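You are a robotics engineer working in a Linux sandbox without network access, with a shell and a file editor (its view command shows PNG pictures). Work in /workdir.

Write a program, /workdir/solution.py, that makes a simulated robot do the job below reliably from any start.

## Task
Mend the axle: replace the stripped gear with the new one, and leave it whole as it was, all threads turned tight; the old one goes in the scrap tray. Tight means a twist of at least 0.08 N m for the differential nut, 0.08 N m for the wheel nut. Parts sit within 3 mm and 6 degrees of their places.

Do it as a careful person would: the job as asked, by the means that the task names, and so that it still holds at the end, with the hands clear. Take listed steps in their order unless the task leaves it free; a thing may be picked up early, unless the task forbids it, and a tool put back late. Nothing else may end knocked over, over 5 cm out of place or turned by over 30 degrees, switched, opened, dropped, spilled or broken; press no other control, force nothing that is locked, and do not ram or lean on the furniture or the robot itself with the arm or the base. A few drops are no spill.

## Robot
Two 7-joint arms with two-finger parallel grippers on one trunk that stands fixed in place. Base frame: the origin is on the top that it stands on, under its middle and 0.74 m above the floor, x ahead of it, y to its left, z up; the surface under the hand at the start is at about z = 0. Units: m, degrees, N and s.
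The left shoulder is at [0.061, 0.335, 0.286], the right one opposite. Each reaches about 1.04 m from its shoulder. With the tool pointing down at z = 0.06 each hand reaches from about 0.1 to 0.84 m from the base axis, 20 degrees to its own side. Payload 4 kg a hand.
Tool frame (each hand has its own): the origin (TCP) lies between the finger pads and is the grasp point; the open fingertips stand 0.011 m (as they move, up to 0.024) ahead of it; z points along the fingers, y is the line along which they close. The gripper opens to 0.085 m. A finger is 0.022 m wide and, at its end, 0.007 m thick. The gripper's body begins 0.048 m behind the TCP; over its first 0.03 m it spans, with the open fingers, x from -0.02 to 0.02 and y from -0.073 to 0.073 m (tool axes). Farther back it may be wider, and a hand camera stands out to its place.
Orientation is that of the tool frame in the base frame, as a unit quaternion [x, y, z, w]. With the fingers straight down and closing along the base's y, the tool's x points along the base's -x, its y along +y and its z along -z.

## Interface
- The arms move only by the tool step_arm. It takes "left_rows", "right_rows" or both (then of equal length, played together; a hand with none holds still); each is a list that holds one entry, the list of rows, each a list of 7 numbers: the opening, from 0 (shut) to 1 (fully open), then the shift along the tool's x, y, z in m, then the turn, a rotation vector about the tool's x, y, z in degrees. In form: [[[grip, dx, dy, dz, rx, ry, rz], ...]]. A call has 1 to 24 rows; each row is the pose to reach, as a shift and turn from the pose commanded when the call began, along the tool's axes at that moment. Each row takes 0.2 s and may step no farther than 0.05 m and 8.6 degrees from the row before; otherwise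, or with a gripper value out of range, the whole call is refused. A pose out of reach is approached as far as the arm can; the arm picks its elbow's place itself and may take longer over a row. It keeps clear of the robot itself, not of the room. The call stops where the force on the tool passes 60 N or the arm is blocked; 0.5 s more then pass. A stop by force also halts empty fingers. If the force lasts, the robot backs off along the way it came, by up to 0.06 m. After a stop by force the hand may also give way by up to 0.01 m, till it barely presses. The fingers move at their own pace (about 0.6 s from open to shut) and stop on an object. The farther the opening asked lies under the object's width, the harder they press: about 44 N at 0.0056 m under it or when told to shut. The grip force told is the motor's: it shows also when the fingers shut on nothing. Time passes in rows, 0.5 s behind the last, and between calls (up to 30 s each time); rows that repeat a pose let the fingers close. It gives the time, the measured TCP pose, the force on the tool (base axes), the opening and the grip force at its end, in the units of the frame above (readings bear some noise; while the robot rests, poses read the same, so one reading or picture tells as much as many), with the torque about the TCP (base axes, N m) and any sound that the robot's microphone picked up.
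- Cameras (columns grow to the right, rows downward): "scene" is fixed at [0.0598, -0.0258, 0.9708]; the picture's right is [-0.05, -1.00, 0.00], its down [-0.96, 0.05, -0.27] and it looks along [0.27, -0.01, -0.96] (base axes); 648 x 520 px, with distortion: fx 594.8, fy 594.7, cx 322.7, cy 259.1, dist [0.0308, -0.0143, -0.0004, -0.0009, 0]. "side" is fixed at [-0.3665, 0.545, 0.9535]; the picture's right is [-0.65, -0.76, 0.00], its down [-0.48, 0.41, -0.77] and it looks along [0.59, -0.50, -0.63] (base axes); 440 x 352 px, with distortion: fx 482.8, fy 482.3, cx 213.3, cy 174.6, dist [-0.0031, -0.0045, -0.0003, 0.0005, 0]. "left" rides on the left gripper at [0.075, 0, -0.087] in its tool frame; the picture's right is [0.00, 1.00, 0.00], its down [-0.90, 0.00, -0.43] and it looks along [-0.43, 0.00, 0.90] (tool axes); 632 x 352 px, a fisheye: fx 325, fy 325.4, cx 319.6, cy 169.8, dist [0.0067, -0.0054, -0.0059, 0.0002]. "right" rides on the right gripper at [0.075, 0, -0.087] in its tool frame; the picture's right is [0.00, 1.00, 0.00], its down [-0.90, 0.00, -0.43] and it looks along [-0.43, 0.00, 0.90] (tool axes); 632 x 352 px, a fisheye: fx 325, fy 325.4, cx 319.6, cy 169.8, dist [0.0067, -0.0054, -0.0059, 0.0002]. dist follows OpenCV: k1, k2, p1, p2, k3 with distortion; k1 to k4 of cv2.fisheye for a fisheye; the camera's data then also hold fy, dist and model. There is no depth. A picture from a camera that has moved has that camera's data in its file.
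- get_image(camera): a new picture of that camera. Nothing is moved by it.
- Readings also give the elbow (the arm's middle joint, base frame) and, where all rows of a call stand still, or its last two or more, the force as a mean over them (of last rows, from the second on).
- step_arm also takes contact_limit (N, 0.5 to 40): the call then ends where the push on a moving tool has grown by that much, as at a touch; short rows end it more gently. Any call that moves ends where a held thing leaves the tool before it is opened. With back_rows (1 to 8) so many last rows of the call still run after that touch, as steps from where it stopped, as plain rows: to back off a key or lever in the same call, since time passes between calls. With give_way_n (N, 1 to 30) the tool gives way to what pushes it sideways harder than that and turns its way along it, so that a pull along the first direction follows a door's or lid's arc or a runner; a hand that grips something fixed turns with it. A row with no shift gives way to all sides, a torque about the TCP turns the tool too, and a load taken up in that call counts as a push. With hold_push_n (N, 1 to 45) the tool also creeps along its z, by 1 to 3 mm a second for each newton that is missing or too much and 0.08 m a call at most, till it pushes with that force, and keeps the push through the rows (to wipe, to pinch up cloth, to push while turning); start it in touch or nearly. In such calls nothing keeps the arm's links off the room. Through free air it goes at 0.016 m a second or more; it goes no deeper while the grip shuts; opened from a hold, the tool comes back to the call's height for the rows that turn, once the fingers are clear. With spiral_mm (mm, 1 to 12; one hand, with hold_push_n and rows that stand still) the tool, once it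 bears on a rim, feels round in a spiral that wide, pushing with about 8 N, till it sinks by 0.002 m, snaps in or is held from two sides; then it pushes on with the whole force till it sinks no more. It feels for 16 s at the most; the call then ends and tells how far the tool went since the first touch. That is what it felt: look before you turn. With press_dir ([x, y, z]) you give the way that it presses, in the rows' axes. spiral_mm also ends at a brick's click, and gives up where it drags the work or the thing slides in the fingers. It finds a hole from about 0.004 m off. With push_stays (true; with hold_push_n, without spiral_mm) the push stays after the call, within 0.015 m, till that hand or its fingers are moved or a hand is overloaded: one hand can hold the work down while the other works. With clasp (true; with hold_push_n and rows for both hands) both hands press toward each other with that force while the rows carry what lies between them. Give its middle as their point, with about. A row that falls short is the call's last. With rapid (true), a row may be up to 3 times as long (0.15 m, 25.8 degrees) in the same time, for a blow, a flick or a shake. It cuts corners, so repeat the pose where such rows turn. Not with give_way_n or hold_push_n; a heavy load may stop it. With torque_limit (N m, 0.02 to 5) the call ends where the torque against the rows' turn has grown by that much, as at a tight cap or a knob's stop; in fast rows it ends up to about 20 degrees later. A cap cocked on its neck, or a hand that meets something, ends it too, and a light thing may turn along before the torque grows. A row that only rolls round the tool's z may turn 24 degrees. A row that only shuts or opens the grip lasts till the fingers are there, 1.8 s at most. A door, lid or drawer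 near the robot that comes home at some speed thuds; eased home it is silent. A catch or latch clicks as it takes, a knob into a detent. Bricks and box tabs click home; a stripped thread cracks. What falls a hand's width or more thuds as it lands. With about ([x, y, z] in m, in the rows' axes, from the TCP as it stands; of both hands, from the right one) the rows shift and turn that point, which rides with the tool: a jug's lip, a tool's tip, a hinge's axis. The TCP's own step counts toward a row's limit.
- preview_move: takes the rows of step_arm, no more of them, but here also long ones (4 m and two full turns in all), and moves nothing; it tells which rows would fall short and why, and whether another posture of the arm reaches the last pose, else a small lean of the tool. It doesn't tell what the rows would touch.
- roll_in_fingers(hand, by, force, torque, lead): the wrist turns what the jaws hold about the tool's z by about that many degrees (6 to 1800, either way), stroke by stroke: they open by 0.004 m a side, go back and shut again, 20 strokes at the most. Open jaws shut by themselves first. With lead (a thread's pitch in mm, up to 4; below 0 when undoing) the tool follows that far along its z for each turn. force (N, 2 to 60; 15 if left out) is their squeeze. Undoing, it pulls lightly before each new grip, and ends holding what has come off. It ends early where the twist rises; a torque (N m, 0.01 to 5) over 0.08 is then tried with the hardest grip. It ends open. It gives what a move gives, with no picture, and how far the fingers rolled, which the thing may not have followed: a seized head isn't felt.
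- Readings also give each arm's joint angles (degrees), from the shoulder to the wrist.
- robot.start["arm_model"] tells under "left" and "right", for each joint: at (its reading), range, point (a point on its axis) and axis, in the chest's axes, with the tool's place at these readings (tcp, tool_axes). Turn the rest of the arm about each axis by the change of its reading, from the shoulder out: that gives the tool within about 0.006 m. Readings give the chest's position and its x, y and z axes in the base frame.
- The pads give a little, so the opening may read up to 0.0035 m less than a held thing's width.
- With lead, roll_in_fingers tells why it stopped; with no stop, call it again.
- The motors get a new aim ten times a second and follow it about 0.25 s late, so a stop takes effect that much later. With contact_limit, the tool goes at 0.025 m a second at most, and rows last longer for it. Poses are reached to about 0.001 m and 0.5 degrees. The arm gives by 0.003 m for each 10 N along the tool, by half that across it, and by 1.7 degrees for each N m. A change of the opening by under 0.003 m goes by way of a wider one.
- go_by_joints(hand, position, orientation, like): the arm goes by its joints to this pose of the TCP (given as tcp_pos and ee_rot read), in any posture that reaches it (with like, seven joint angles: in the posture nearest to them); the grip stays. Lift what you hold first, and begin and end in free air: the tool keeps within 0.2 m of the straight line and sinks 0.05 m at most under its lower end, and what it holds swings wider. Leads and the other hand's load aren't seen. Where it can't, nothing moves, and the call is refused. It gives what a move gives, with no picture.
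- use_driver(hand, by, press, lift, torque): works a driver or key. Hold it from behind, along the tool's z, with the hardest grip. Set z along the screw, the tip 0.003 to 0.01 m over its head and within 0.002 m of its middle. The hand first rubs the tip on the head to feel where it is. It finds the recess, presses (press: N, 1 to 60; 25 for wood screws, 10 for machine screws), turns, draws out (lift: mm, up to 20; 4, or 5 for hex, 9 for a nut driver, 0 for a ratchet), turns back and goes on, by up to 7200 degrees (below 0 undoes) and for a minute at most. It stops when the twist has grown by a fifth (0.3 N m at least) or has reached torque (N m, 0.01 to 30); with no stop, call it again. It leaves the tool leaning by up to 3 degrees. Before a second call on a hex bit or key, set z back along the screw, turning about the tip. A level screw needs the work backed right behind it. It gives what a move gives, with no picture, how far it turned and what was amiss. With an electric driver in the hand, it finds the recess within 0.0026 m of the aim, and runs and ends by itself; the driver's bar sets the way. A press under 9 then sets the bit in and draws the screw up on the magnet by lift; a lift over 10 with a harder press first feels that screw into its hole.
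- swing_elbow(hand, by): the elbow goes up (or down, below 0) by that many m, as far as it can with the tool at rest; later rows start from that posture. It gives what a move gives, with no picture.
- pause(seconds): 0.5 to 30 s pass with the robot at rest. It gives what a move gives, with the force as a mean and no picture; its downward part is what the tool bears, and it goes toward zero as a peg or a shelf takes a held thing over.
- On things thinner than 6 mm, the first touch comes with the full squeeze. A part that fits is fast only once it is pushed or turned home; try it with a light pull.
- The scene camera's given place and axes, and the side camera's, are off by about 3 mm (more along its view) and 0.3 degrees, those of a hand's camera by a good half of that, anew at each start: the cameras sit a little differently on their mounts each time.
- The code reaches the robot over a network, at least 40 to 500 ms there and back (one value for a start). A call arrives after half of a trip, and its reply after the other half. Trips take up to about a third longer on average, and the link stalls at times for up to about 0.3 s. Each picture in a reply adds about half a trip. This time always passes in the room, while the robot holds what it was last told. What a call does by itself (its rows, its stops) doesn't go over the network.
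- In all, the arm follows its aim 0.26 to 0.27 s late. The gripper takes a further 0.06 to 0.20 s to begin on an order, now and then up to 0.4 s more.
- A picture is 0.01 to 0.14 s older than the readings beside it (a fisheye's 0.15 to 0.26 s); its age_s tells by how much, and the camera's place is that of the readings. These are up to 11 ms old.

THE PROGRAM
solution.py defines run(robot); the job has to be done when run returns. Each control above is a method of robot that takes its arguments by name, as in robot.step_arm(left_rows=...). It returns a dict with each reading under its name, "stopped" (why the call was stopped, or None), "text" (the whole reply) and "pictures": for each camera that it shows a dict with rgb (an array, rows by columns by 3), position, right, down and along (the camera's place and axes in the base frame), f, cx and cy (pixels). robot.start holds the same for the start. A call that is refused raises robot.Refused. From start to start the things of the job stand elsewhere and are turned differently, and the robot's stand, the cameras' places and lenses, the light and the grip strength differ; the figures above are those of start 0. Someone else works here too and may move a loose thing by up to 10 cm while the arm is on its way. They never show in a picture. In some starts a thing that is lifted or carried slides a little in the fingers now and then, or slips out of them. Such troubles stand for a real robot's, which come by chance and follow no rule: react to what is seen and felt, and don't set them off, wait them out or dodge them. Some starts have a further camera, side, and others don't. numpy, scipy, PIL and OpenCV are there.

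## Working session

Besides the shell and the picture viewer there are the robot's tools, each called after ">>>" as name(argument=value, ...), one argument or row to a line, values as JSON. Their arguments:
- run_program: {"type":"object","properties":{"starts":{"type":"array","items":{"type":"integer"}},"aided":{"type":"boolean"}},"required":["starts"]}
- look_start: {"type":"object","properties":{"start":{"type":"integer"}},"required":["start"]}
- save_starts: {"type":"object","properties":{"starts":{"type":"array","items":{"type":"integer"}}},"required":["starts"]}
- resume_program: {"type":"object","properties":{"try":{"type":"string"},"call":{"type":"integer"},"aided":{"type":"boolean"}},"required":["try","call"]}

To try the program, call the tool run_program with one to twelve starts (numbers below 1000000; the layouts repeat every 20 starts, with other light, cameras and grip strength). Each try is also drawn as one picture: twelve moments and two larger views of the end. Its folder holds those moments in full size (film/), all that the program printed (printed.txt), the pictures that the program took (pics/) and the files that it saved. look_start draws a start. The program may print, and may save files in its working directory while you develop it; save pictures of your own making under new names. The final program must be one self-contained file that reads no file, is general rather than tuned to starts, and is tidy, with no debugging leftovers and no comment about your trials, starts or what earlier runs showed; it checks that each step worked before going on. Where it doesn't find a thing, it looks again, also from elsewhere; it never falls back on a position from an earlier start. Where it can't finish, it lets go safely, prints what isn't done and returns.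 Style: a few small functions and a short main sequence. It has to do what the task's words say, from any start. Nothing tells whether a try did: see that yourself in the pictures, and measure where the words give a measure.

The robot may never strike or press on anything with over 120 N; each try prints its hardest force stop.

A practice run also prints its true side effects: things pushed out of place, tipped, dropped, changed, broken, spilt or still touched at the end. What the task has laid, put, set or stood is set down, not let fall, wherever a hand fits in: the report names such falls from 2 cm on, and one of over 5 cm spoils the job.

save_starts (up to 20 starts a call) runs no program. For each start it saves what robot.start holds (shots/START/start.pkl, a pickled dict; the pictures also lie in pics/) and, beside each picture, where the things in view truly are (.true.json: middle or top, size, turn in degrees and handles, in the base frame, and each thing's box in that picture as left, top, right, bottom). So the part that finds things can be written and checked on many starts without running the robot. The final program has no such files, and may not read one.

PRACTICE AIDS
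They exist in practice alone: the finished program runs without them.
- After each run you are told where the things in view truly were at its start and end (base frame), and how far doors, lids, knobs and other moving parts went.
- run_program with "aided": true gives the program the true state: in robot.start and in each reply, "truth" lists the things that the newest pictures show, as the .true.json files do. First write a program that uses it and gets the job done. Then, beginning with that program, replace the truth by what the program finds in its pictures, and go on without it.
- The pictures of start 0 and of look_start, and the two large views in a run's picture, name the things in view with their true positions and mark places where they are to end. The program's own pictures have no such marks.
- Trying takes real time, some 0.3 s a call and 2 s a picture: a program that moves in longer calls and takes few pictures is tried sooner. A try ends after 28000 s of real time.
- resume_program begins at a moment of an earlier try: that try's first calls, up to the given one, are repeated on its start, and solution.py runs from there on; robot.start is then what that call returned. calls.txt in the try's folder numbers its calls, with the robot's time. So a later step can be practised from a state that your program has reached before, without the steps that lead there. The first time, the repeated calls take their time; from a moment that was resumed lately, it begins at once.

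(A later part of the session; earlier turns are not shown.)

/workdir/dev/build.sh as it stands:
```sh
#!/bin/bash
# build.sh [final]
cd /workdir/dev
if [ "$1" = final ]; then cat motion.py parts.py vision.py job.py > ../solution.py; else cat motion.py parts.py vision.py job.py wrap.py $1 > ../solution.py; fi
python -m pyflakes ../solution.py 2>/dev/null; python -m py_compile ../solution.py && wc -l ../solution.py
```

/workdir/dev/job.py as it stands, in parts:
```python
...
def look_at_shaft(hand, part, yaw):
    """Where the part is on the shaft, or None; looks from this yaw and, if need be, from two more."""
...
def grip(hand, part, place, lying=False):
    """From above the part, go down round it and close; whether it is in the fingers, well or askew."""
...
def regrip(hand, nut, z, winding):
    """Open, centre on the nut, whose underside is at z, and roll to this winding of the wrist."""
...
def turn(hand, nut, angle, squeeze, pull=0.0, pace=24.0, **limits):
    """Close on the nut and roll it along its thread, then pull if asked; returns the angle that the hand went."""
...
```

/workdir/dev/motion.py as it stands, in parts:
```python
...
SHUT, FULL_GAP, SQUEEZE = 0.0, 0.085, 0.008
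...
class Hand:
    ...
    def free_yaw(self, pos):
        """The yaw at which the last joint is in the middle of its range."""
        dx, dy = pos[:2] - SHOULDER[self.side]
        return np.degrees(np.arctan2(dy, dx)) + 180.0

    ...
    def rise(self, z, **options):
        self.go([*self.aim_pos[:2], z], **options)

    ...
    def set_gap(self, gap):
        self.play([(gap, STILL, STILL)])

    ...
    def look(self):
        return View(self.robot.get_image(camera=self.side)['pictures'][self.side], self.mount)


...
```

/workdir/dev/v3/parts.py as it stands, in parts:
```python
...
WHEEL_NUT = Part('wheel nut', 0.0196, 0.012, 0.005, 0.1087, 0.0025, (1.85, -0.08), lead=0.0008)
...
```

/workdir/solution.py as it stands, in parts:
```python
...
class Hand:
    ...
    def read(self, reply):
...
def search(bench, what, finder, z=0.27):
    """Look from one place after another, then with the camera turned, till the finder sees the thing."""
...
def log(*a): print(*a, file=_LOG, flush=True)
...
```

```bash
cd /workdir; cp dev/final_v3.py solution.py; ls runs/*/log.txt | wc -l; cat > /tmp/creep.py <<'E'
import glob,re
for f in sorted(glob.glob('/workdir/runs/0[23]*/log.txt')):
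    L=open(f).read().split('\n')
    for nut in ('differential nut','wheel nut'):
        idx=[i for i,l in enumerate(L) if l.startswith('==== put_on '+nut)]
        if not idx: continue
        j=idx[0]+1
        seg=[]
        while j<len(L) and not L[j].startswith('===='):
            seg.append(L[j]); j+=1
        tw=[float(re.search(r'Mz(\S+)',l).group(1)) for l in seg if re.search(r'screw_down/tighten [LR]',l)]
        T=[l for l in seg if l.strip().startswith('T '+nut)]
        y=re.search(r'yaw (\S+)',T[-1]).group(1) if T else None
        z=re.search(r'\[(.*?)\]',T[-1]).group(1).split(',')[2] if T else None
        if nut=='wheel nut': print(f.split('/')[-2],nut[:5],'yaw',y,'z',z,len(tw),tw)
E
python3 /tmp/creep.py | cut -c1-170 | tail -110
```

```text
147
022_start11 wheel yaw -68.0 z  0.115 5 [0.02, 0.03, 0.16, 0.14, 0.17]
022_start13 wheel yaw -69.0 z  0.115 6 [-0.04, 0.0, 0.09, 0.11, 0.23, 0.23]
022_start14 wheel yaw -71.0 z  0.115 5 [0.05, 0.01, 0.1, 0.19, 0.23]
023_start0 wheel yaw -66.0 z  0.115 4 [0.09, 0.1, 0.19, 0.29]
023_start12 wheel yaw -71.0 z  0.115 18 [0.0, 0.05, 0.04, 0.07, 0.16, 0.17, 0.11, 0.09, 0.07, 0.04, 0.06, 0.12, 0.14, 0.14, 0.1, 0.18, 0.13, 0.16]
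023_start18 wheel yaw -71.0 z  0.115 7 [0.03, 0.07, 0.13, 0.11, 0.2, 0.11, 0.22]
023_start21 wheel yaw -40.0 z  0.115 3 [0.15, 0.12, 0.18]
023_start26 wheel yaw -71.0 z  0.115 7 [0.04, 0.02, 0.07, 0.06, 0.16, 0.11, 0.21]
023_start3 wheel yaw -43.0 z  0.115 5 [0.08, 0.05, 0.15, 0.06, 0.24]
023_start36 wheel yaw -73.0 z  0.115 7 [0.0, 0.06, 0.0, 0.05, 0.15, 0.16, 0.14]
023_start5 wheel yaw -68.0 z  0.115 20 [0.05, 0.1, 0.08, 0.09, 0.14, 0.1, 0.06, 0.09, 0.03, 0.12, 0.07, 0.05, 0.18, 0.13, 0.07, 0.12, 0.06, 0.1, 0.24, 0.11]
023_start9 wheel yaw -63.0 z  0.115 30 [0.04, 0.03, 0.05, 0.08, 0.1, 0.16, 0.18, 0.09, 0.1, -0.01, 0.07, 0.1, 0.13, 0.06, 0.12, 0.12, 0.09, 0.17, 0.15, 0.09, 0.1, 0.03, 0
026_start1 wheel yaw -74.0 z  0.115 12 [0.01, 0.0, 0.12, 0.1, 0.22, 0.09, 0.13, 0.12, 0.13, 0.04, 0.07, 0.1]
026_start10 wheel yaw -72.0 z  0.115 12 [0.12, 0.1, 0.15, 0.14, 0.07, 0.07, 0.01, 0.04, 0.03, 0.07, 0.03, 0.05]
026_start15 wheel yaw -104.0 z  0.115 12 [0.08, 0.07, 0.0, 0.1, 0.08, 0.11, 0.06, 0.1, 0.06, 0.07, 0.1, 0.13]
026_start16 wheel yaw -74.0 z  0.115 12 [0.07, 0.1, 0.09, 0.13, 0.09, 0.06, 0.02, 0.09, 0.12, 0.1, 0.08, 0.02]
026_start19 wheel yaw -46.0 z  0.115 12 [0.09, 0.07, 0.13, 0.12, 0.11, 0.07, 0.05, 0.03, 0.06, 0.08, 0.03, 0.09]
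026_start2 wheel yaw -68.0 z  0.115 5 [0.03, 0.08, 0.07, 0.27, 0.27]
026_start23 wheel yaw -69.0 z  0.115 12 [0.07, 0.09, 0.08, -0.04, 0.07, 0.14, 0.16, 0.08, 0.13, 0.06, 0.13, 0.06]
026_start24 wheel yaw -67.0 z  0.115 5 [0.15, 0.14, 0.15, 0.08, 0.24]
026_start4 wheel yaw -66.0 z  0.115 6 [0.08, 0.1, 0.04, 0.18, 0.21, 0.2]
026_start6 wheel yaw -75.0 z  0.115 12 [0.11, 0.11, 0.11, 0.14, 0.13, 0.16, 0.02, 0.09, 0.01, 0.04, 0.09, 0.11]
026_start7 wheel yaw -90.0 z  0.115 12 [0.07, 0.02, 0.05, 0.08, 0.04, 0.0, 0.11, 0.08, 0.13, 0.07, 0.06, 0.02]
026_start8 wheel yaw -70.0 z  0.115 5 [0.09, -0.03, 0.14, 0.19, 0.18]
028_start16 wheel yaw -55.0 z  0.115 12 [0.11, 0.06, 0.0, 0.03, 0.05, 0.12, 0.11, 0.08, 0.14, 0.09, 0.06, -0.04]
028_start2 wheel yaw -29.0 z  0.115 6 [0.11, 0.02, 0.03, 0.16, 0.05, 0.28]
028_start23 wheel yaw -62.0 z  0.115 9 [0.07, 0.1, 0.15, 0.05, 0.11, 0.09, 0.09, 0.21, 0.19]
028_start7 wheel yaw -60.0 z  0.115 5 [0.1, 0.06, 0.2, 0.16, 0.15]
030_start43 wheel yaw -62.0 z  0.115 0 []
030_start45 wheel yaw -67.0 z  0.115 0 []
030_start47 wheel yaw -35.0 z  0.115 0 []
030_start50 wheel yaw -68.0 z  0.115 0 []
030_start51 wheel yaw -64.0 z  0.115 0 []
031_start113 wheel yaw -116.0 z  0.115 4 [0.14, 0.13, 0.16, 0.21]
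031_start114 wheel yaw -77.0 z  0.115 12 [0.11, 0.07, 0.16, 0.05, 0.19, 0.14, 0.07, 0.13, 0.12, 0.04, 0.03, 0.11]
031_start115 wheel yaw -69.0 z  0.115 3 [0.11, 0.13, 0.24]
031_start116 wheel yaw -72.0 z  0.115 5 [0.14, 0.14, 0.12, 0.16, 0.21]
031_start117 wheel yaw -72.0 z  0.115 12 [0.09, 0.05, 0.12, 0.13, 0.1, 0.07, 0.03, 0.01, 0.03, 0.11, 0.12, 0.06]
031_start118 wheel yaw -85.0 z  0.115 12 [0.11, 0.1, 0.07, 0.09, 0.04, 0.06, 0.05, 0.12, 0.08, 0.06, 0.07, 0.0]
031_start119 wheel yaw -80.0 z  0.115 12 [0.09, 0.12, 0.12, 0.06, 0.11, 0.06, -0.03, 0.07, 0.09, 0.07, 0.11, 0.04]
031_start120 wheel yaw -79.0 z  0.115 12 [0.03, 0.09, 0.04, 0.16, 0.07, 0.13, 0.16, 0.04, 0.02, 0.07, 0.07, 0.04]
031_start121 wheel yaw 20.0 z  0.115 12 [0.12, 0.1, 0.15, 0.08, 0.07, -0.01, -0.01, 0.05, 0.14, 0.09, 0.06, 0.04]
031_start122 wheel yaw -69.0 z  0.115 5 [0.08, 0.05, 0.17, 0.13, 0.19]
031_start123 wheel yaw -64.0 z  0.115 5 [0.15, 0.11, 0.16, 0.1, 0.21]
032_start112 wheel yaw -73.0 z  0.115 6 [0.07, 0.06, 0.04, 0.21, 0.15, 0.19]
032_start113 wheel yaw -86.0 z  0.115 5 [0.05, 0.09, 0.19, 0.13, 0.15]
032_start124 wheel yaw -66.0 z  0.115 5 [0.07, 0.06, 0.13, 0.2, 0.21]
032_start125 wheel yaw -69.0 z  0.115 12 [0.05, 0.11, 0.05, 0.03, 0.1, 0.15, 0.1, 0.08, -0.03, 0.06, 0.05, 0.1]
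032_start126 wheel yaw -70.0 z  0.115 5 [0.07, 0.02, 0.17, 0.23, 0.23]
032_start127 wheel yaw -74.0 z  0.115 12 [0.05, 0.09, 0.05, 0.07, 0.07, 0.03, 0.04, 0.04, 0.07, 0.1, 0.05, 0.03]
032_start128 wheel yaw -69.0 z  0.115 5 [0.1, 0.02, 0.15, 0.09, 0.24]
032_start129 wheel yaw -64.0 z  0.115 5 [-0.02, 0.06, 0.21, 0.11, 0.2]
032_start130 wheel yaw -75.0 z  0.115 12 [0.07, 0.06, 0.12, 0.08, 0.08, 0.07, 0.03, 0.03, 0.08, 0.14, 0.09, 0.04]
032_start131 wheel yaw -76.0 z  0.115 12 [0.14, 0.09, 0.09, 0.02, 0.12, 0.11, 0.18, 0.08, 0.04, 0.0, 0.04, 0.12]
032_start132 wheel yaw -73.0 z  0.115 12 [0.06, 0.07, 0.14, 0.15, 0.1, 0.02, 0.06, -0.01, 0.01, 0.08, 0.11, 0.16]
032_start133 wheel yaw -70.0 z  0.115 7 [0.07, 0.01, 0.15, 0.04, 0.17, 0.18, 0.19]
```

```bash
cd /workdir; grep -n -A60 '==== put_on wheel nut' runs/028_start16/log.txt | head -5 | cut -c1-200; awk '/==== put_on wheel nut/{f=1} f' runs/028_start16/log.txt | grep -E 'turn|tighten|went|====|T wheel nut' | sed 's/J\[.*ey[0-9.-]*//' | cut -c1-200 | head -70; echo; awk '/==== put_on wheel nut/{f=1} f' runs/031_start121/log.txt | grep -E 'turn|went|====|T wheel nut' | sed 's/J\[.*ey[0-9.-]*//' | cut -c1-200 | head -30
```

```text
125:==== put_on wheel nut
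126- 89 t230 fetch/travel/rise/go L [323.8  39.6 166.6] yaw-180 tl[ 0.1 -0.1] F[0.5, -0.2, 0.3] Mz0.01 g37.6/0 J[61, 21, 18, 109, -8, 50, -39] ey0.20  
127- 90 t231 fetch/travel/go L [323.8  39.1 167.5] yaw180 tl[0.  0.1] F[-0.7, 0.1, -0.6] Mz0.01 g37.6/0 J[61, 21, 17, 109, -8, 50, -38] ey0.19  
128- 91 t231 fetch/look PIC left wheel nut
129-        fit wheel nut [323.1  39.    2. ] by [-0.4  0.   0. ] edge 0.57 colour 0.97
==== put_on wheel nut
        T wheel nut [0.328, 0.111, 0.008] yaw -150.0 tilt 0 [0.002, 0.014]
        T wheel nut [0.233, 0.041, 0.148] yaw -54.0 tilt 0 [0.142, 0.154]
116 t275 put_on/screw_down/turn L [233.2  39.7 138.2] yaw-36 tl[-0.2  0.2] F[1.7, 3.2, 2.0] Mz-0.02 g19.5/27   
119 t289 put_on/screw_down/turn L [233.   40.  140.1] yaw-36 tl[-0.1  0.1] F[0.1, 4.7, 0.9] Mz0.03 g19.6/13   
121 t300 put_on/screw_down/turn L [233.4  40.  139.3] yaw-36 tl[-0.1  0. ] F[-2.7, 3.6, 1.1] Mz-0.03 g19.7/12   
123 t311 put_on/screw_down/turn L [233.4  39.8 138.8] yaw-36 tl[-0.2  0.1] F[-3.2, 1.1, 1.2] Mz0.0 g19.6/13   
125 t322 put_on/screw_down/turn L [233.5  39.6 137.8] yaw-36 tl[-0.1 -0.1] F[0.3, 2.7, 1.3] Mz0.06 g19.7/13   
127 t334 put_on/screw_down/turn L [233.  40. 137.] yaw-36 tl[ 0.1 -0. ] F[1.0, 1.3, 1.5] Mz0.02 g19.4/12   
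129 t344 put_on/screw_down/turn L [233.4  40.9 136.6] yaw58 tl[ 0.2 -0.3] F[-4.4, 3.8, 0.1] Mz-0.03 g19.7/13   
131 t351 put_on/screw_down/turn L [233.   39.8 136.3] yaw-123 tl[-0.1  0.1] F[0.4, 0.4, -0.6] Mz-0.05 g19.6/14  row 9 (left hand): the torque grew by the amount asked 
132 t354 put_on/screw_down/tighten/regrip L [232.5  39.3 136.4] yaw-170 tl[-0.1  0.1] F[1.0, 0.2, -1.2] Mz0.0 g37.9/0   
133 t358 put_on/screw_down/tighten/turn L [233.3  39.8 135.8] yaw164 tl[-0.1  0.2] F[0.0, 1.0, 0.9] Mz-0.07 g19.2/27  row 11 (left hand): the torque grew by the amount asked 
134 t360 put_on/screw_down/tighten L [233.4  39.8 135.8] yaw161 tl[-0.1  0.1] F[-0.2, -0.3, 0.3] Mz0.11 g19.2/27   
135 t362 put_on/screw_down/tighten L [233.1  39.8 135.8] yaw157 tl[0.2 0.2] F[2.6, 1.0, -0.2] Mz0.06 g19.2/27   
136 t364 put_on/screw_down/tighten L [232.5  40.1 135.7] yaw152 tl[0.2 0.2] F[-1.8, 0.5, -0.4] Mz0.0 g19.2/27   
137 t366 put_on/screw_down/tighten L [233.2  39.7 135.8] yaw149 tl[-0.   0.3] F[-2.4, 1.4, 0.4] Mz0.03 g19.2/27   
138 t367 put_on/screw_down/tighten L [233.6  39.4 135.8] yaw145 tl[-0.   0.3] F[-0.6, -0.4, -0.7] Mz0.05 g19.2/27   
139 t369 put_on/screw_down/tighten L [233.4  39.4 135.9] yaw141 tl[0.  0.4] F[0.5, 1.5, -0.7] Mz0.12 g19.2/27   
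140 t370 put_on/screw_down/tighten L [233.4  39.4 136. ] yaw137 tl[0.  0.4] F[0.8, -0.7, -0.9] Mz0.11 g19.2/27   
141 t372 put_on/screw_down/tighten L [233.5  39.2 136.1] yaw133 tl[0.  0.4] F[-2.9, -1.0, -0.9] Mz0.08 g19.4/27   
142 t373 put_on/screw_down/tighten L [233.7  39.1 136.4] yaw129 tl[0.1 0.2] F[0.5, -1.2, 0.4] Mz0.14 g19.4/27   
143 t375 put_on/screw_down/tighten L [233.2  39.6 136.5] yaw124 tl[0.1 0.1] F[-0.1, -0.5, 0.7] Mz0.09 g19.4/27   
144 t376 put_on/screw_down/tighten L [233.3  39.5 136.5] yaw121 tl[0.1 0.1] F[-2.4, -0.9, -0.2] Mz0.06 g19.4/27   
145 t378 put_on/screw_down/tighten L [233.2  39.4 136.7] yaw117 tl[0.1 0.2] F[-0.3, -0.9, -0.6] Mz-0.04 g19.4/27   
        T wheel nut [0.233, 0.04, 0.115] yaw -55.0 tilt 0 [0.109, 0.121]
==== back 0.05
157 t396 _back/turn L [233.2  39.6 134.8] yaw120 tl[0.1 0.1] F[0.3, 0.8, 0.4] Mz-0.02 g19.8/26  row 3 (left hand): the torque grew by the amount asked 
   went -0.0859175183561316
==== back 0.08
162 t403 _back/turn L [233.2  39.6 135.8] yaw120 tl[0.1 0.2] F[-1.0, -0.6, 0.5] Mz0.04 g19.4/27  row 3 (left hand): the torque grew by the amount asked 
   went -0.1477751617860692
        T wheel nut [0.233, 0.04, 0.115] yaw -54.0 tilt 0 [0.109, 0.121]
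==== back 0.11
167 t410 _back/turn L [233.2  39.6 135.8] yaw121 tl[0.1 0.1] F[-0.4, 0.1, -0.6] Mz0.02 g19.5/26  row 4 (left hand): the torque grew by the amount asked 
   went -0.6808297682947
        T wheel nut [0.233, 0.04, 0.115] yaw -52.0 tilt 0 [0.109, 0.121]
==== back 0.14
172 t422 _back/turn L [233.3  39.6 135.8] yaw135 tl[-0.1  0.3] F[0.6, 1.9, 0.9] Mz-0.05 g19.6/27   
   went -15.000004109389863
        T wheel nut [0.233, 0.04, 0.115] yaw -39.0 tilt 0 [0.109, 0.121]
==== on 0.1
177 t430 turn L [232.6  39.7 135.2] yaw-173 tl[0.3 0.1] F[0.0, 1.1, 0.4] Mz-0.1 g19.7/26  row 4 (left hand): the torque grew by the amount asked 
   went 2.6703882094701754
        T wheel nut [0.233, 0.04, 0.115] yaw -44.0 tilt 0 [0.109, 0.121]
==== on 0.13
182 t438 turn L [232.8  39.7 135.2] yaw-173 tl[0.3 0.1] F[-0.1, 1.0, 0.1] Mz-0.04 g19.6/27  row 3 (left hand): the torque grew by the amount asked 
   went 3.649027312813132
        T wheel nut [0.233, 0.04, 0.115] yaw -48.0 tilt 0 [0.109, 0.121]
==== on 0.16
187 t446 turn L [233.3  40.  135.3] yaw178 tl[0.3 0.2] F[-0.3, 0.9, 0.6] Mz-0.03 g19.6/27  row 6 (left hand): the torque grew by the amount asked 
   went 12.09961848589704
        T wheel nut [0.233, 0.04, 0.115] yaw -55.0 tilt 0 [0.109, 0.121]
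==== on 0.2
192 t461 turn L [233.2  39.8 135.4] yaw131 tl[ 0.4 -0. ] F[-0.1, -0.5, -2.2] Mz0.12 g19.6/27   
   went 60.000533894737586
==== on 0.25
197 t478 turn L [233.2  39.4 135.4] yaw131 tl[0.5 0. ] F[-0.4, -0.8, 0.2] Mz0.12 g19.5/27   
   went 59.92902079569964

==== put_on wheel nut
        T wheel nut [0.232, -0.008, 0.148] yaw 20.0 tilt 0 [0.142, 0.154]
365 t855 put_on/screw_down/turn L [232.8  -9.7 138.7] yaw-39 tl[ 0.1 -0.1] F[3.1, 2.3, 2.8] Mz-0.01 g19.8/21   
368 t868 put_on/screw_down/turn L [232.6  -9.6 139.7] yaw-40 tl[ 0.1 -0. ] F[1.2, 2.9, 5.0] Mz-0.01 g19.6/9   
370 t880 put_on/screw_down/turn L [232.6  -9.4 138.9] yaw-40 tl[ 0.2 -0.1] F[-0.4, 1.4, 2.2] Mz0.01 g19.6/10   
372 t891 put_on/screw_down/turn L [232.7  -9.7 138.3] yaw-40 tl[ 0.1 -0.1] F[-1.3, 1.8, 1.9] Mz0.02 g19.7/10   
374 t903 put_on/screw_down/turn L [233.1  -9.8 137.3] yaw-40 tl[-0.4  0. ] F[0.3, 0.3, -0.4] Mz0.0 g19.5/11   
376 t914 put_on/screw_down/turn L [232.7  -9.4 137.1] yaw-40 tl[ 0.2 -0.2] F[-0.9, -0.3, 1.3] Mz0.0 g19.4/10   
378 t925 put_on/screw_down/turn L [233.4  -9.5 136.9] yaw55 tl[ 0.1 -0.2] F[-1.6, 2.9, 3.5] Mz0.01 g19.7/11   
380 t934 put_on/screw_down/turn L [233.3  -9.9 135.1] yaw-153 tl[0. 0.] F[-0.2, 0.1, 0.3] Mz-0.05 g19.7/10  row 13 (left hand): the torque grew by the amount asked 
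382 t940 put_on/screw_down/tighten/turn L [232.9 -10.1 135.1] yaw175 tl[0.  0.2] F[0.6, 0.5, -0.3] Mz-0.05 g19.1/27  row 6 (left hand): the torque grew by the amount asked 
        T wheel nut [0.233, -0.01, 0.115] yaw 20.0 tilt 0 [0.109, 0.121]
```

```bash
cd /workdir; cat > dev/x_end.py <<'E'

_job = _run
def _run(robot):
    _job(robot)
    bench = _B[0]; h = bench.hand; nut = WHEEL_NUT
    def truth():
        return [(t['centre'], t['yaw']) for t in robot.truth or [] if t['name'] == 'wheel nut' and 'centre' in t]
    log('==== twist test')
    place = look_at_shaft(h, nut, h.free_yaw(h.axle))
    print('before', truth(), 'grip', grip(h, nut, place))
    for limit in (0.085, 0.11):
        regrip(h, nut, nut.seat, 0)
        h.set_gap(SHUT)
        a = turn(h, nut, -15, SHUT, pace=1.0, torque_limit=limit)
        stopped = bool(h.stopped)
        h.set_gap(nut.open)
        h.look()
        print('back', limit, 'hand went', round(a, 1), 'limit reached', stopped, truth())
    h.load = None
    h.rise(0.26)
E
dev/build.sh x_end.py
```

```text
986 ../solution.py
```

>>> run_program(
  starts=[221,223],
  aided=true,
)

```text
start 221: the program ran to its end; ended at 892 s after 453 calls; force stops 0; side effects: none; picture: runs/041_start221/film.png
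truly, at the start (base frame, m): new gear middle [0.248, 0.155, 0.019], turned -90.0 degrees; foam wheel middle [0.233, -0.01, 0.086], turned -90.0 degrees; wheel nut middle [0.233, -0.01, 0.115], turned -90.0 degrees; stripped gear middle [0.233, -0.01, 0.056], turned -90.0 degrees; scrap tray top [0.339, -0.116, 0.006], turned 128.0 degrees; leaflet middle [0.539, 0.02, 0.133], turned -92.0 degrees; scrap tray middle [0.339, -0.116, 0.013], turned -52.0 degrees; drive cup middle [0.333, 0.42, 0.015], turned -90.0 degrees; small bearing carrier middle [0.26, 0.38, 0.008], turned -90.0 degrees
truly, at the end (base frame, m): new gear middle [0.233, -0.01, 0.056], turned -90.0 degrees; foam wheel middle [0.233, -0.01, 0.086], turned -90.0 degrees; wheel nut middle [0.233, -0.01, 0.115], turned -78.0 degrees; stripped gear middle [0.339, -0.115, 0.01], turned -52.0 degrees; scrap tray top [0.339, -0.116, 0.006], turned 128.0 degrees; scrap tray middle [0.339, -0.116, 0.013], turned -52.0 degrees; leaflet middle [0.539, 0.02, 0.133], turned -92.0 degrees
The axle is mended.
before [([0.233, -0.01, 0.115], -79.0)] grip True
back 0.085 hand went -0.1 limit reached True [([0.233, -0.01, 0.115], -79.0)]
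back 0.11 hand went -0.8 limit reached True [([0.233, -0.01, 0.115], -78.0)]

start 223: the program ran to its end; ended at 1036 s after 448 calls; force stops 0; side effects: none; picture: runs/041_start223/film.png
truly, at the start (base frame, m): new gear middle [0.148, 0.205, 0.019], turned -90.0 degrees; foam wheel middle [0.133, 0.04, 0.086], turned -90.0 degrees; wheel nut middle [0.133, 0.04, 0.115], turned -90.0 degrees; stripped gear middle [0.133, 0.04, 0.056], turned -90.0 degrees; scrap tray top [0.167, -0.138, 0.006], turned 59.0 degrees; leaflet middle [0.433, 0.013, 0.133], turned -91.0 degrees; leaflet middle [0.439, 0.66, 0.133], turned -90.0 degrees; drive cup middle [0.233, 0.47, 0.015], turned -90.0 degrees; scrap tray middle [0.167, -0.138, 0.013], turned -121.0 degrees; belt pulley middle [0.233, 0.535, 0.009], turned -90.0 degrees; small bearing carrier middle [0.16, 0.43, 0.008], turned -90.0 degrees; small bearing carrier middle [0.16, 0.485, 0.008], turned -90.0 degrees
truly, at the end (base frame, m): new gear middle [0.133, 0.04, 0.056], turned -90.0 degrees; foam wheel middle [0.133, 0.04, 0.086], turned -90.0 degrees; wheel nut middle [0.133, 0.04, 0.115], turned -90.0 degrees; stripped gear middle [0.166, -0.137, 0.01], turned -121.0 degrees; scrap tray top [0.167, -0.138, 0.006], turned 59.0 degrees; scrap tray middle [0.167, -0.138, 0.013], turned -121.0 degrees; leaflet middle [0.433, 0.013, 0.133], turned -91.0 degrees
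The axle is mended.
before [([0.133, 0.04, 0.115], -90.0)] grip True
back 0.085 hand went -0.9 limit reached True [([0.133, 0.04, 0.115], -90.0)]
back 0.11 hand went -0.7 limit reached True [([0.133, 0.04, 0.115], -90.0)]
```

```bash
cd /workdir; cp dev/final_v3.py solution.py; cmp solution.py runs/038_start212/solution.py && echo "final restored = file of runs/038"; for s in 221 223; do echo "== $s"; grep -nE '!!|thud|left the tool|crack' runs/041_start$s/log.txt | cut -c1-220; done; awk '/==== park differential nut/{f=1} /==== park spring/{f=0} f' runs/041_start223/log.txt | sed 's/J\[.*ey[0-9.-]*//' | cut -c1-200 | head -60
```

```text
final restored = file of runs/038
== 221
254:   !! confirm missed thrust bearing
337:   !! confirm missed new gear
339:   !! confirm missed new gear
== 223
277:   !! confirm missed hub
328:   !! confirm missed new gear
339:   !! confirm missed new gear
341:   !! confirm missed new gear
346:   !! confirm missed new gear
390:   !! confirm missed hub
444:   !! confirm missed thrust bearing
445:   !! fetch missed thrust bearing
451:   !! confirm missed thrust bearing
466:   !! fetch missed thrust bearing
==== park differential nut
 82 t225 fetch/look_at_shaft/travel/rise/go L [222.8 -24.5 168.8] yaw180 tl[-0.  -0.1] F[0.6, 1.0, -0.4] Mz0.01 g71.9/0   
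 83 t229 fetch/look_at_shaft/travel/go L [223.1 -24.7 168. ] yaw-52 tl[-0.2 -0.3] F[0.1, 1.1, 0.5] Mz0.03 g71.9/0   
 84 t231 fetch/look_at_shaft/travel/go L [133.2  40.5 167.2] yaw-52 tl[ 0.2 -0.2] F[-0.3, 0.7, 0.5] Mz-0.01 g38.1/0   
 85 t231 fetch/look_at_shaft/look PIC left differential nut
        fit differential nut [132.9  40.2  93.1] by [  0.    0.  -11.9] edge 0.38 colour 0.68
 86 t233 fetch/travel/go L [133.4  40.3 167.3] yaw-52 tl[ 0.2 -0.2] F[0.6, -0.2, -0.7] Mz-0.01 g38.1/0   
 87 t234 fetch/take_off/grip/reach/go L [132.3  40.5 130.1] yaw-52 tl[0.2 0.2] F[-0.2, 0.4, -0.3] Mz0.01 g38.1/0   
 88 t236 fetch/take_off/grip/go L [132.8  40.4 120. ] yaw-52 tl[0.2 0.2] F[0.5, -1.2, -0.1] Mz0.01 g38.1/0   
 89 t237 fetch/take_off/grip/reach/go L [132.8  40.2 120.3] yaw-52 tl[0.2 0.2] F[-0.8, 0.3, -1.1] Mz-0.04 g38.1/0   
 90 t238 fetch/take_off/grip/set_gap L [132.8  40.3 120.3] yaw-52 tl[0.2 0.2] F[-0.5, -0.1, 0.1] Mz-0.04 g19.8/17   
 91 t244 fetch/take_off/unscrew/turn L [132.7  40.  122. ] yaw-100 tl[0.3 0.2] F[0.7, -0.4, -4.1] Mz0.0 g19.8/17   
 92 t250 fetch/take_off/unscrew/regrip L [132.9  40.  121.3] yaw-52 tl[-0.1 -0.1] F[-0.5, -0.2, -0.4] Mz0.04 g37.5/0   
 93 t256 fetch/take_off/unscrew/turn L [133.   40.  122.5] yaw-100 tl[0.3 0.2] F[2.6, 2.2, -9.5] Mz-0.01 g19.7/22   
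 94 t262 fetch/take_off/unscrew/regrip L [132.8  39.8 122.6] yaw-52 tl[ 0.2 -0.2] F[-0.3, -0.2, -0.6] Mz0.0 g37.5/0   
 95 t268 fetch/take_off/unscrew/turn L [132.8  40.  123.9] yaw-100 tl[ 0.1 -0.2] F[0.9, -0.5, -10.3] Mz0.02 g19.6/22   
 96 t274 fetch/take_off/unscrew/regrip L [132.5  39.8 122.8] yaw-52 tl[0.1 0.1] F[-0.3, -0.5, 0.2] Mz-0.01 g37.6/0   
 97 t280 fetch/take_off/unscrew/turn L [133.   40.2 124.9] yaw-100 tl[0.2 0.1] F[1.6, 0.0, -8.7] Mz0.02 g19.5/22   
 98 t286 fetch/take_off/unscrew/regrip L [132.8  40.  125.4] yaw-52 tl[ 0.1 -0.1] F[-0.5, 0.1, 0.1] Mz0.04 g37.4/0   
 99 t291 fetch/take_off/unscrew/turn L [133.   40.5 126.4] yaw-100 tl[0.2 0.1] F[3.5, 0.3, -9.5] Mz-0.02 g19.5/22   
100 t297 fetch/take_off/unscrew/regrip L [133.2  40.  126.1] yaw-52 tl[-0.2  0.1] F[-0.2, 0.4, 0.7] Mz0.03 g37.5/0   
101 t303 fetch/take_off/unscrew/turn L [132.8  40.3 126.9] yaw-100 tl[0.2 0.1] F[0.6, -0.9, -8.4] Mz0.03 g19.4/22   
102 t310 fetch/take_off/unscrew/regrip L [132.4  39.8 126.8] yaw-52 tl[ 0.2 -0.1] F[0.3, 0.2, 0.3] Mz0.01 g37.7/0   
103 t316 fetch/take_off/unscrew/turn L [132.9  40.2 128.3] yaw-100 tl[0.3 0.1] F[2.7, -0.2, -10.7] Mz0.01 g19.6/22   
104 t322 fetch/take_off/unscrew/regrip L [132.6  39.9 128. ] yaw-52 tl[-0.2 -0.1] F[-0.6, -0.2, 0.4] Mz0.0 g37.4/0   
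105 t328 fetch/take_off/unscrew/turn L [132.6  39.7 131.8] yaw-100 tl[0.1 0.1] F[0.1, 0.3, 0.2] Mz-0.01 g19.7/22   
106 t329 fetch/take_off/unscrew/lift_off/rise/go L [133.1  40.  137. ] yaw-100 tl[ 0.1 -0.1] F[-0.2, 0.8, -0.4] Mz-0.02 g19.7/22   
107 t331 fetch/take_off/unscrew/lift_off/go L [133.1  40.  152.9] yaw-100 tl[ 0.1 -0.1] F[0.5, 1.0, -1.2] Mz0.02 g19.7/21   
108 t332 park/travel/rise/go L [133.6  40.6 168.1] yaw-100 tl[0.2 0.1] F[-0.8, 0.3, 0.7] Mz0.02 g19.7/22   
109 t334 park/travel/go L [133.1  40.3 168.2] yaw180 tl[ 0.1 -0.3] F[0.2, 1.1, 0.0] Mz0.02 g19.7/22   
110 t336 park/travel/go L [222.2  91.  167.5] yaw180 tl[0.2 0.2] F[-0.1, 0.7, -0.5] Mz0.01 g19.7/22   
111 t336 park/look PIC left differential nut
        T differential nut [0.222, 0.091, 0.145] yaw 99.0 tilt 0 [0.141, 0.15]
        fit wheel [222.9 -26.3   2. ] by [ 0.1 -0.9  0. ] edge 0.85 colour 0.81
        fit wheel nut [222.8  39.7   2. ] by [ 0.5 -0.3  0. ] edge 0.59 colour 0.95
        fit new gear [138.9 212.5   2. ] by [-1.9  0.2  0. ] edge 0.41 colour 0.96
112 t339 park/set_down/go L [223.3  89.9  45.5] yaw180 tl[0.  0.1] F[-0.5, 0.5, -0.3] Mz0.01 g19.7/22   
113 t342 park/set_down/go L [222.9  90.7  28.7] yaw180 tl[0.  0.2] F[1.7, 0.8, 0.5] Mz-0.02 g19.7/22  row 11 (left hand): TOUCH 
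114 t344 park/set_down/let_go/set_gap L [222.9  90.5  28.6] yaw180 tl[0.  0.1] F[-0.6, 0.0, -0.6] Mz0.02 g37.9/0   
115 t346 park/set_down/go L [222.6  90.4  70.7] yaw180 tl[0.  0.1] F[0.6, 0.3, -0.1] Mz-0.02 g37.9/0   
116 t346 park/set_down/look PIC left differential nut
        T differential nut [0.223, 0.091, 0.007] yaw 99.0 tilt 0 [0.002, 0.011]
        fit differential nut [222.5  91.    2. ] by [-0.4  0.9  0. ] edge 0.42 colour 0.77
```

```bash
cd /workdir; python3 - <<'E'
import glob
for d in sorted(glob.glob('runs/038*')):
    C=[l.split() for l in open(d+'/calls.txt')]
    t=[float(c[1]) for c in C]; n=[c[3] for c in C]
    run=0; runs=[]
    for i in range(1,len(C)):
        if n[i]=='step_arm' and t[i]-t[i-1]>4.3: run+=1
        else:
            if run>=5: runs.append(run)
            run=0
    print(d[-3:],'long-call runs',runs,'-> wheel nut undone in',(runs[0]+1)//2,'strokes')
E
cmp solution.py dev/final_v3.py && echo final
```

```text
212 long-call runs [13, 13, 11, 11] -> wheel nut undone in 7 strokes
213 long-call runs [13, 13, 11, 11] -> wheel nut undone in 7 strokes
214 long-call runs [13, 13, 11, 11] -> wheel nut undone in 7 strokes
215 long-call runs [13, 13, 11, 11] -> wheel nut undone in 7 strokes
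216 long-call runs [13, 13, 11, 11] -> wheel nut undone in 7 strokes
217 long-call runs [13, 13, 11, 11] -> wheel nut undone in 7 strokes
218 long-call runs [13, 13, 11, 11] -> wheel nut undone in 7 strokes
219 long-call runs [13, 13, 11, 11] -> wheel nut undone in 7 strokes
220 long-call runs [13, 13, 11, 11] -> wheel nut undone in 7 strokes
221 long-call runs [15, 13, 11, 11] -> wheel nut undone in 8 strokes
222 long-call runs [13, 13, 11, 11] -> wheel nut undone in 7 strokes
223 long-call runs [15, 5, 9, 11, 11] -> wheel nut undone in 8 strokes
final
```

>>> run_program(
  starts=[224,225,226,227,228,229,230,231,232,233,234,235],
)

```text
start 224: the program ran to its end; ended at 861 s after 429 calls; force stops 0; side effects: none; picture: runs/042_start224/film.png
truly, at the start (base frame, m): new gear middle [0.298, 0.205, 0.019], turned -90.0 degrees; foam wheel middle [0.283, 0.04, 0.086], turned -90.0 degrees; wheel nut middle [0.283, 0.04, 0.115], turned -90.0 degrees; stripped gear middle [0.283, 0.04, 0.056], turned -90.0 degrees; scrap tray top [0.256, -0.088, 0.006], turned 76.0 degrees; scrap tray middle [0.256, -0.088, 0.013], turned -104.0 degrees; drive cup middle [0.383, 0.47, 0.015], turned -90.0 degrees; small bearing carrier middle [0.31, 0.43, 0.008], turned -90.0 degrees; leaflet middle [0.581, 0.093, 0.133], turned -90.0 degrees; small bearing carrier middle [0.31, 0.485, 0.008], turned -90.0 degrees; belt pulley middle [0.383, 0.535, 0.009], turned -90.0 degrees; upper gear case middle [0.228, 0.459, 0.013], turned -90.0 degrees; large bearing carrier middle [0.318, 0.54, 0.008], turned -90.0 degrees; leaflet middle [0.589, 0.66, 0.133], turned -90.0 degrees
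truly, at the end (base frame, m): new gear middle [0.283, 0.04, 0.056], turned -91.0 degrees; foam wheel middle [0.283, 0.041, 0.086], turned -90.0 degrees; wheel nut middle [0.283, 0.04, 0.115], turned -70.0 degrees; stripped gear middle [0.256, -0.088, 0.01], turned -103.0 degrees; scrap tray top [0.256, -0.088, 0.006], turned 76.0 degrees; scrap tray middle [0.256, -0.088, 0.013], turned -104.0 degrees; leaflet middle [0.581, 0.093, 0.133], turned -90.0 degrees
The axle is mended.

start 225: the program ran to its end; ended at 813 s after 414 calls; force stops 0; side effects: none; picture: runs/042_start225/film.png
truly, at the start (base frame, m): new gear middle [0.298, 0.205, 0.019], turned -90.0 degrees; foam wheel middle [0.283, 0.04, 0.086], turned -90.0 degrees; wheel nut middle [0.283, 0.04, 0.115], turned -90.0 degrees; stripped gear middle [0.283, 0.04, 0.056], turned -90.0 degrees; scrap tray top [0.262, -0.096, 0.006], turned 80.0 degrees; leaflet middle [0.592, 0.067, 0.133], turned -89.0 degrees; scrap tray middle [0.262, -0.096, 0.013], turned -100.0 degrees; small bearing carrier middle [0.31, 0.43, 0.008], turned -90.0 degrees; drive cup middle [0.383, 0.47, 0.015], turned -90.0 degrees; small bearing carrier middle [0.31, 0.485, 0.008], turned -90.0 degrees
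truly, at the end (base frame, m): new gear middle [0.283, 0.04, 0.056], turned -90.0 degrees; foam wheel middle [0.283, 0.04, 0.086], turned -90.0 degrees; wheel nut middle [0.283, 0.04, 0.115], turned -61.0 degrees; stripped gear middle [0.262, -0.095, 0.01], turned -100.0 degrees; scrap tray top [0.262, -0.096, 0.006], turned 80.0 degrees; scrap tray middle [0.262, -0.096, 0.013], turned -100.0 degrees; leaflet middle [0.592, 0.067, 0.133], turned -89.0 degrees
The axle is mended.

start 226: the program ran to its end; ended at 906 s after 474 calls; force stops 0; side effects: none; picture: runs/042_start226/film.png
truly, at the start (base frame, m): new gear middle [0.248, 0.205, 0.019], turned -90.0 degrees; foam wheel middle [0.233, 0.04, 0.086], turned -90.0 degrees; wheel nut middle [0.233, 0.04, 0.115], turned -90.0 degrees; stripped gear middle [0.233, 0.04, 0.056], turned -90.0 degrees; scrap tray top [0.225, -0.096, 0.006], turned 94.0 degrees; leaflet middle [0.541, 0.03, 0.133], turned -88.0 degrees; drive cup middle [0.333, 0.47, 0.015], turned -90.0 degrees; small bearing carrier middle [0.26, 0.43, 0.008], turned -90.0 degrees; small bearing carrier middle [0.26, 0.485, 0.008], turned -90.0 degrees; scrap tray middle [0.225, -0.096, 0.013], turned -86.0 degrees; belt pulley middle [0.333, 0.535, 0.009], turned -90.0 degrees; upper gear case middle [0.178, 0.459, 0.013], turned -90.0 degrees; large bearing carrier middle [0.268, 0.54, 0.008], turned -90.0 degrees
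truly, at the end (base frame, m): new gear middle [0.233, 0.04, 0.056], turned -7.0 degrees; foam wheel middle [0.233, 0.04, 0.086], turned -91.0 degrees; wheel nut middle [0.233, 0.04, 0.115], turned -74.0 degrees; stripped gear middle [0.224, -0.096, 0.01], turned -86.0 degrees; scrap tray top [0.225, -0.096, 0.006], turned 94.0 degrees; scrap tray middle [0.225, -0.096, 0.013], turned -86.0 degrees; leaflet middle [0.541, 0.03, 0.133], turned -88.0 degrees
The axle is mended.

start 227: the program ran to its end; ended at 925 s after 439 calls; force stops 0; side effects: none; picture: runs/042_start227/film.png
truly, at the start (base frame, m): new gear middle [0.248, 0.205, 0.019], turned -90.0 degrees; foam wheel middle [0.233, 0.04, 0.086], turned -90.0 degrees; wheel nut middle [0.233, 0.04, 0.115], turned -90.0 degrees; stripped gear middle [0.233, 0.04, 0.056], turned -90.0 degrees; scrap tray top [0.227, -0.165, 0.006], turned 108.0 degrees; leaflet middle [0.538, 0.072, 0.133], turned -90.0 degrees; scrap tray middle [0.227, -0.165, 0.013], turned -72.0 degrees
truly, at the end (base frame, m): new gear middle [0.233, 0.04, 0.056], turned -90.0 degrees; foam wheel middle [0.233, 0.04, 0.086], turned -90.0 degrees; wheel nut middle [0.233, 0.04, 0.115], turned -75.0 degrees; stripped gear middle [0.227, -0.164, 0.01], turned -82.0 degrees; scrap tray top [0.227, -0.165, 0.006], turned 108.0 degrees; scrap tray middle [0.227, -0.165, 0.013], turned -72.0 degrees; leaflet middle [0.538, 0.072, 0.133], turned -90.0 degrees
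The axle is mended.

start 228: the program ran to its end; ended at 933 s after 400 calls; force stops 0; side effects: none; picture: runs/042_start228/film.png
truly, at the start (base frame, m): new gear middle [0.298, 0.155, 0.019], turned -90.0 degrees; foam wheel middle [0.283, -0.01, 0.086], turned -90.0 degrees; wheel nut middle [0.283, -0.01, 0.115], turned -90.0 degrees; stripped gear middle [0.283, -0.01, 0.056], turned -90.0 degrees; scrap tray top [0.37, -0.134, 0.006], turned 79.0 degrees; leaflet middle [0.601, -0.026, 0.133], turned -89.0 degrees; scrap tray middle [0.37, -0.134, 0.013], turned -101.0 degrees; small bearing carrier middle [0.31, 0.38, 0.008], turned -90.0 degrees; drive cup middle [0.383, 0.42, 0.015], turned -90.0 degrees
truly, at the end (base frame, m): new gear middle [0.283, -0.01, 0.056], turned -90.0 degrees; foam wheel middle [0.283, -0.01, 0.086], turned -90.0 degrees; wheel nut middle [0.283, -0.01, 0.115], turned -67.0 degrees; stripped gear middle [0.37, -0.133, 0.01], turned -100.0 degrees; scrap tray top [0.37, -0.134, 0.006], turned 79.0 degrees; scrap tray middle [0.37, -0.134, 0.013], turned -101.0 degrees; leaflet middle [0.601, -0.026, 0.133], turned -89.0 degrees
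The axle is mended.

start 229: the program ran to its end; ended at 971 s after 440 calls; force stops 0; side effects: none; picture: runs/042_start229/film.png
truly, at the start (base frame, m): new gear middle [0.348, 0.205, 0.019], turned -90.0 degrees; foam wheel middle [0.333, 0.04, 0.086], turned -90.0 degrees; wheel nut middle [0.333, 0.04, 0.115], turned -90.0 degrees; stripped gear middle [0.333, 0.04, 0.056], turned -90.0 degrees; scrap tray top [0.419, -0.063, 0.006], turned 73.0 degrees; scrap tray middle [0.419, -0.063, 0.013], turned -107.0 degrees; leaflet middle [0.639, 0.068, 0.133], turned -93.0 degrees
truly, at the end (base frame, m): new gear middle [0.333, 0.04, 0.056], turned -90.0 degrees; foam wheel middle [0.333, 0.04, 0.086], turned -89.0 degrees; wheel nut middle [0.333, 0.04, 0.115], turned -63.0 degrees; stripped gear middle [0.419, -0.064, 0.01], turned -108.0 degrees; scrap tray top [0.419, -0.063, 0.006], turned 73.0 degrees; scrap tray middle [0.419, -0.063, 0.013], turned -107.0 degrees; leaflet middle [0.639, 0.068, 0.133], turned -93.0 degrees
The axle is mended.

start 230: the program ran to its end; ended at 760 s after 392 calls; force stops 0; side effects: none; picture: runs/042_start230/film.png
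truly, at the start (base frame, m): new gear middle [0.298, 0.155, 0.019], turned -90.0 degrees; foam wheel middle [0.283, -0.01, 0.086], turned -90.0 degrees; wheel nut middle [0.283, -0.01, 0.115], turned -90.0 degrees; stripped gear middle [0.283, -0.01, 0.056], turned -90.0 degrees; scrap tray top [0.405, -0.161, 0.006], turned 97.0 degrees; leaflet middle [0.6, -0.025, 0.133], turned -90.0 degrees; scrap tray middle [0.405, -0.161, 0.013], turned -83.0 degrees
truly, at the end (base frame, m): new gear middle [0.283, -0.01, 0.056], turned -90.0 degrees; foam wheel middle [0.283, -0.01, 0.086], turned -90.0 degrees; wheel nut middle [0.283, -0.01, 0.115], turned -69.0 degrees; stripped gear middle [0.404, -0.162, 0.01], turned -82.0 degrees; scrap tray top [0.405, -0.161, 0.006], turned 97.0 degrees; scrap tray middle [0.405, -0.161, 0.013], turned -83.0 degrees; leaflet middle [0.6, -0.025, 0.133], turned -90.0 degrees
The axle is mended.

start 231: the program ran to its end; ended at 874 s after 428 calls; force stops 0; side effects: none; picture: runs/042_start231/film.png
truly, at the start (base frame, m): new gear middle [0.298, 0.155, 0.019], turned -90.0 degrees; foam wheel middle [0.283, -0.01, 0.086], turned -90.0 degrees; wheel nut middle [0.283, -0.01, 0.115], turned -90.0 degrees; stripped gear middle [0.283, -0.01, 0.056], turned -90.0 degrees; scrap tray top [0.293, -0.194, 0.006], turned 65.0 degrees; drive cup middle [0.383, 0.42, 0.015], turned -90.0 degrees; leaflet middle [0.592, -0.034, 0.133], turned -92.0 degrees; small bearing carrier middle [0.31, 0.38, 0.008], turned -90.0 degrees; small bearing carrier middle [0.31, 0.435, 0.008], turned -90.0 degrees; belt pulley middle [0.383, 0.485, 0.009], turned -90.0 degrees; scrap tray middle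 [0.293, -0.194, 0.013], turned -115.0 degrees; large bearing carrier middle [0.318, 0.49, 0.008], turned -90.0 degrees; upper gear case middle [0.228, 0.409, 0.013], turned -90.0 degrees; leaflet middle [0.589, 0.61, 0.133], turned -90.0 degrees
truly, at the end (base frame, m): new gear middle [0.283, -0.01, 0.056], turned -91.0 degrees; foam wheel middle [0.283, -0.01, 0.086], turned -83.0 degrees; wheel nut middle [0.283, -0.01, 0.115], turned -68.0 degrees; stripped gear middle [0.294, -0.195, 0.01], turned -116.0 degrees; scrap tray top [0.293, -0.194, 0.006], turned 65.0 degrees; scrap tray middle [0.293, -0.194, 0.013], turned -115.0 degrees; leaflet middle [0.592, -0.034, 0.133], turned -92.0 degrees
The axle is mended.

start 232: the program ran to its end; ended at 800 s after 419 calls; force stops 0; side effects: none; picture: runs/042_start232/film.png
truly, at the start (base frame, m): new gear middle [0.248, 0.205, 0.019], turned -90.0 degrees; foam wheel middle [0.233, 0.04, 0.086], turned -90.0 degrees; wheel nut middle [0.233, 0.04, 0.115], turned -90.0 degrees; stripped gear middle [0.233, 0.04, 0.056], turned -90.0 degrees; scrap tray top [0.289, -0.168, 0.006], turned 55.0 degrees; leaflet middle [0.537, 0.038, 0.133], turned -91.0 degrees; scrap tray middle [0.289, -0.168, 0.013], turned -125.0 degrees; drive cup middle [0.333, 0.47, 0.015], turned -90.0 degrees; small bearing carrier middle [0.26, 0.43, 0.008], turned -90.0 degrees; belt pulley middle [0.333, 0.535, 0.009], turned -90.0 degrees; small bearing carrier middle [0.26, 0.485, 0.008], turned -90.0 degrees
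truly, at the end (base frame, m): new gear middle [0.233, 0.04, 0.056], turned -90.0 degrees; foam wheel middle [0.233, 0.04, 0.086], turned -90.0 degrees; wheel nut middle [0.233, 0.04, 0.115], turned -72.0 degrees; stripped gear middle [0.288, -0.168, 0.01], turned -126.0 degrees; scrap tray top [0.289, -0.168, 0.006], turned 55.0 degrees; scrap tray middle [0.289, -0.168, 0.013], turned -125.0 degrees; leaflet middle [0.537, 0.038, 0.133], turned -91.0 degrees
The axle is mended.

start 233: the program ran to its end; ended at 866 s after 425 calls; force stops 0; side effects: none; picture: runs/042_start233/film.png
truly, at the start (base frame, m): new gear middle [0.297, 0.155, 0.019], turned -86.0 degrees; foam wheel middle [0.283, -0.01, 0.086], turned -90.0 degrees; wheel nut middle [0.283, -0.01, 0.115], turned -90.0 degrees; stripped gear middle [0.283, -0.01, 0.056], turned -90.0 degrees; scrap tray top [0.289, -0.14, 0.006], turned 97.0 degrees; leaflet middle [0.594, -0.034, 0.133], turned -91.0 degrees; small bearing carrier middle [0.31, 0.38, 0.008], turned -90.0 degrees; drive cup middle [0.383, 0.42, 0.015], turned -90.0 degrees; scrap tray middle [0.289, -0.14, 0.013], turned -83.0 degrees; small bearing carrier middle [0.31, 0.435, 0.008], turned -90.0 degrees; upper gear case middle [0.228, 0.409, 0.013], turned -90.0 degrees; belt pulley middle [0.383, 0.485, 0.009], turned -90.0 degrees; large bearing carrier middle [0.318, 0.49, 0.008], turned -90.0 degrees
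truly, at the end (base frame, m): new gear middle [0.283, -0.01, 0.056], turned -86.0 degrees; foam wheel middle [0.283, -0.01, 0.086], turned -90.0 degrees; wheel nut middle [0.283, -0.01, 0.115], turned -71.0 degrees; stripped gear middle [0.289, -0.142, 0.01], turned -82.0 degrees; scrap tray top [0.289, -0.14, 0.006], turned 97.0 degrees; scrap tray middle [0.289, -0.14, 0.013], turned -83.0 degrees; leaflet middle [0.594, -0.034, 0.133], turned -91.0 degrees
The axle is mended.

start 234: the program ran to its end; ended at 920 s after 412 calls; force stops 0; side effects: none; picture: runs/042_start234/film.png
truly, at the start (base frame, m): new gear middle [0.248, 0.155, 0.019], turned -90.0 degrees; foam wheel middle [0.233, -0.01, 0.086], turned -90.0 degrees; wheel nut middle [0.233, -0.01, 0.115], turned -90.0 degrees; stripped gear middle [0.233, -0.01, 0.056], turned -90.0 degrees; scrap tray top [0.264, -0.157, 0.006], turned 52.0 degrees; leaflet middle [0.54, -0.048, 0.133], turned -93.0 degrees; scrap tray middle [0.264, -0.157, 0.013], turned -128.0 degrees
truly, at the end (base frame, m): new gear middle [0.233, -0.01, 0.056], turned -90.0 degrees; foam wheel middle [0.233, -0.01, 0.086], turned -90.0 degrees; wheel nut middle [0.233, -0.01, 0.115], turned -74.0 degrees; stripped gear middle [0.264, -0.158, 0.01], turned -127.0 degrees; scrap tray top [0.264, -0.157, 0.006], turned 52.0 degrees; scrap tray middle [0.264, -0.157, 0.013], turned -128.0 degrees; leaflet middle [0.54, -0.048, 0.133], turned -93.0 degrees
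The axle is mended.

start 235: the program ran to its end; ended at 935 s after 402 calls; force stops 0; side effects: none; picture: runs/042_start235/film.png
truly, at the start (base frame, m): new gear middle [0.198, 0.205, 0.019], turned -90.0 degrees; foam wheel middle [0.183, 0.04, 0.086], turned -90.0 degrees; wheel nut middle [0.183, 0.04, 0.115], turned -90.0 degrees; stripped gear middle [0.183, 0.04, 0.056], turned -90.0 degrees; scrap tray top [0.194, -0.109, 0.006], turned 106.0 degrees; leaflet middle [0.491, 0.003, 0.133], turned -88.0 degrees
truly, at the end (base frame, m): new gear middle [0.183, 0.04, 0.056], turned -90.0 degrees; foam wheel middle [0.183, 0.04, 0.086], turned -89.0 degrees; wheel nut middle [0.183, 0.04, 0.115], turned -82.0 degrees; stripped gear middle [0.194, -0.11, 0.01], turned -74.0 degrees; scrap tray top [0.194, -0.109, 0.006], turned 106.0 degrees; scrap tray middle [0.194, -0.109, 0.013], turned -74.0 degrees; leaflet middle [0.491, 0.003, 0.133], turned -88.0 degrees
The axle is mended.
```

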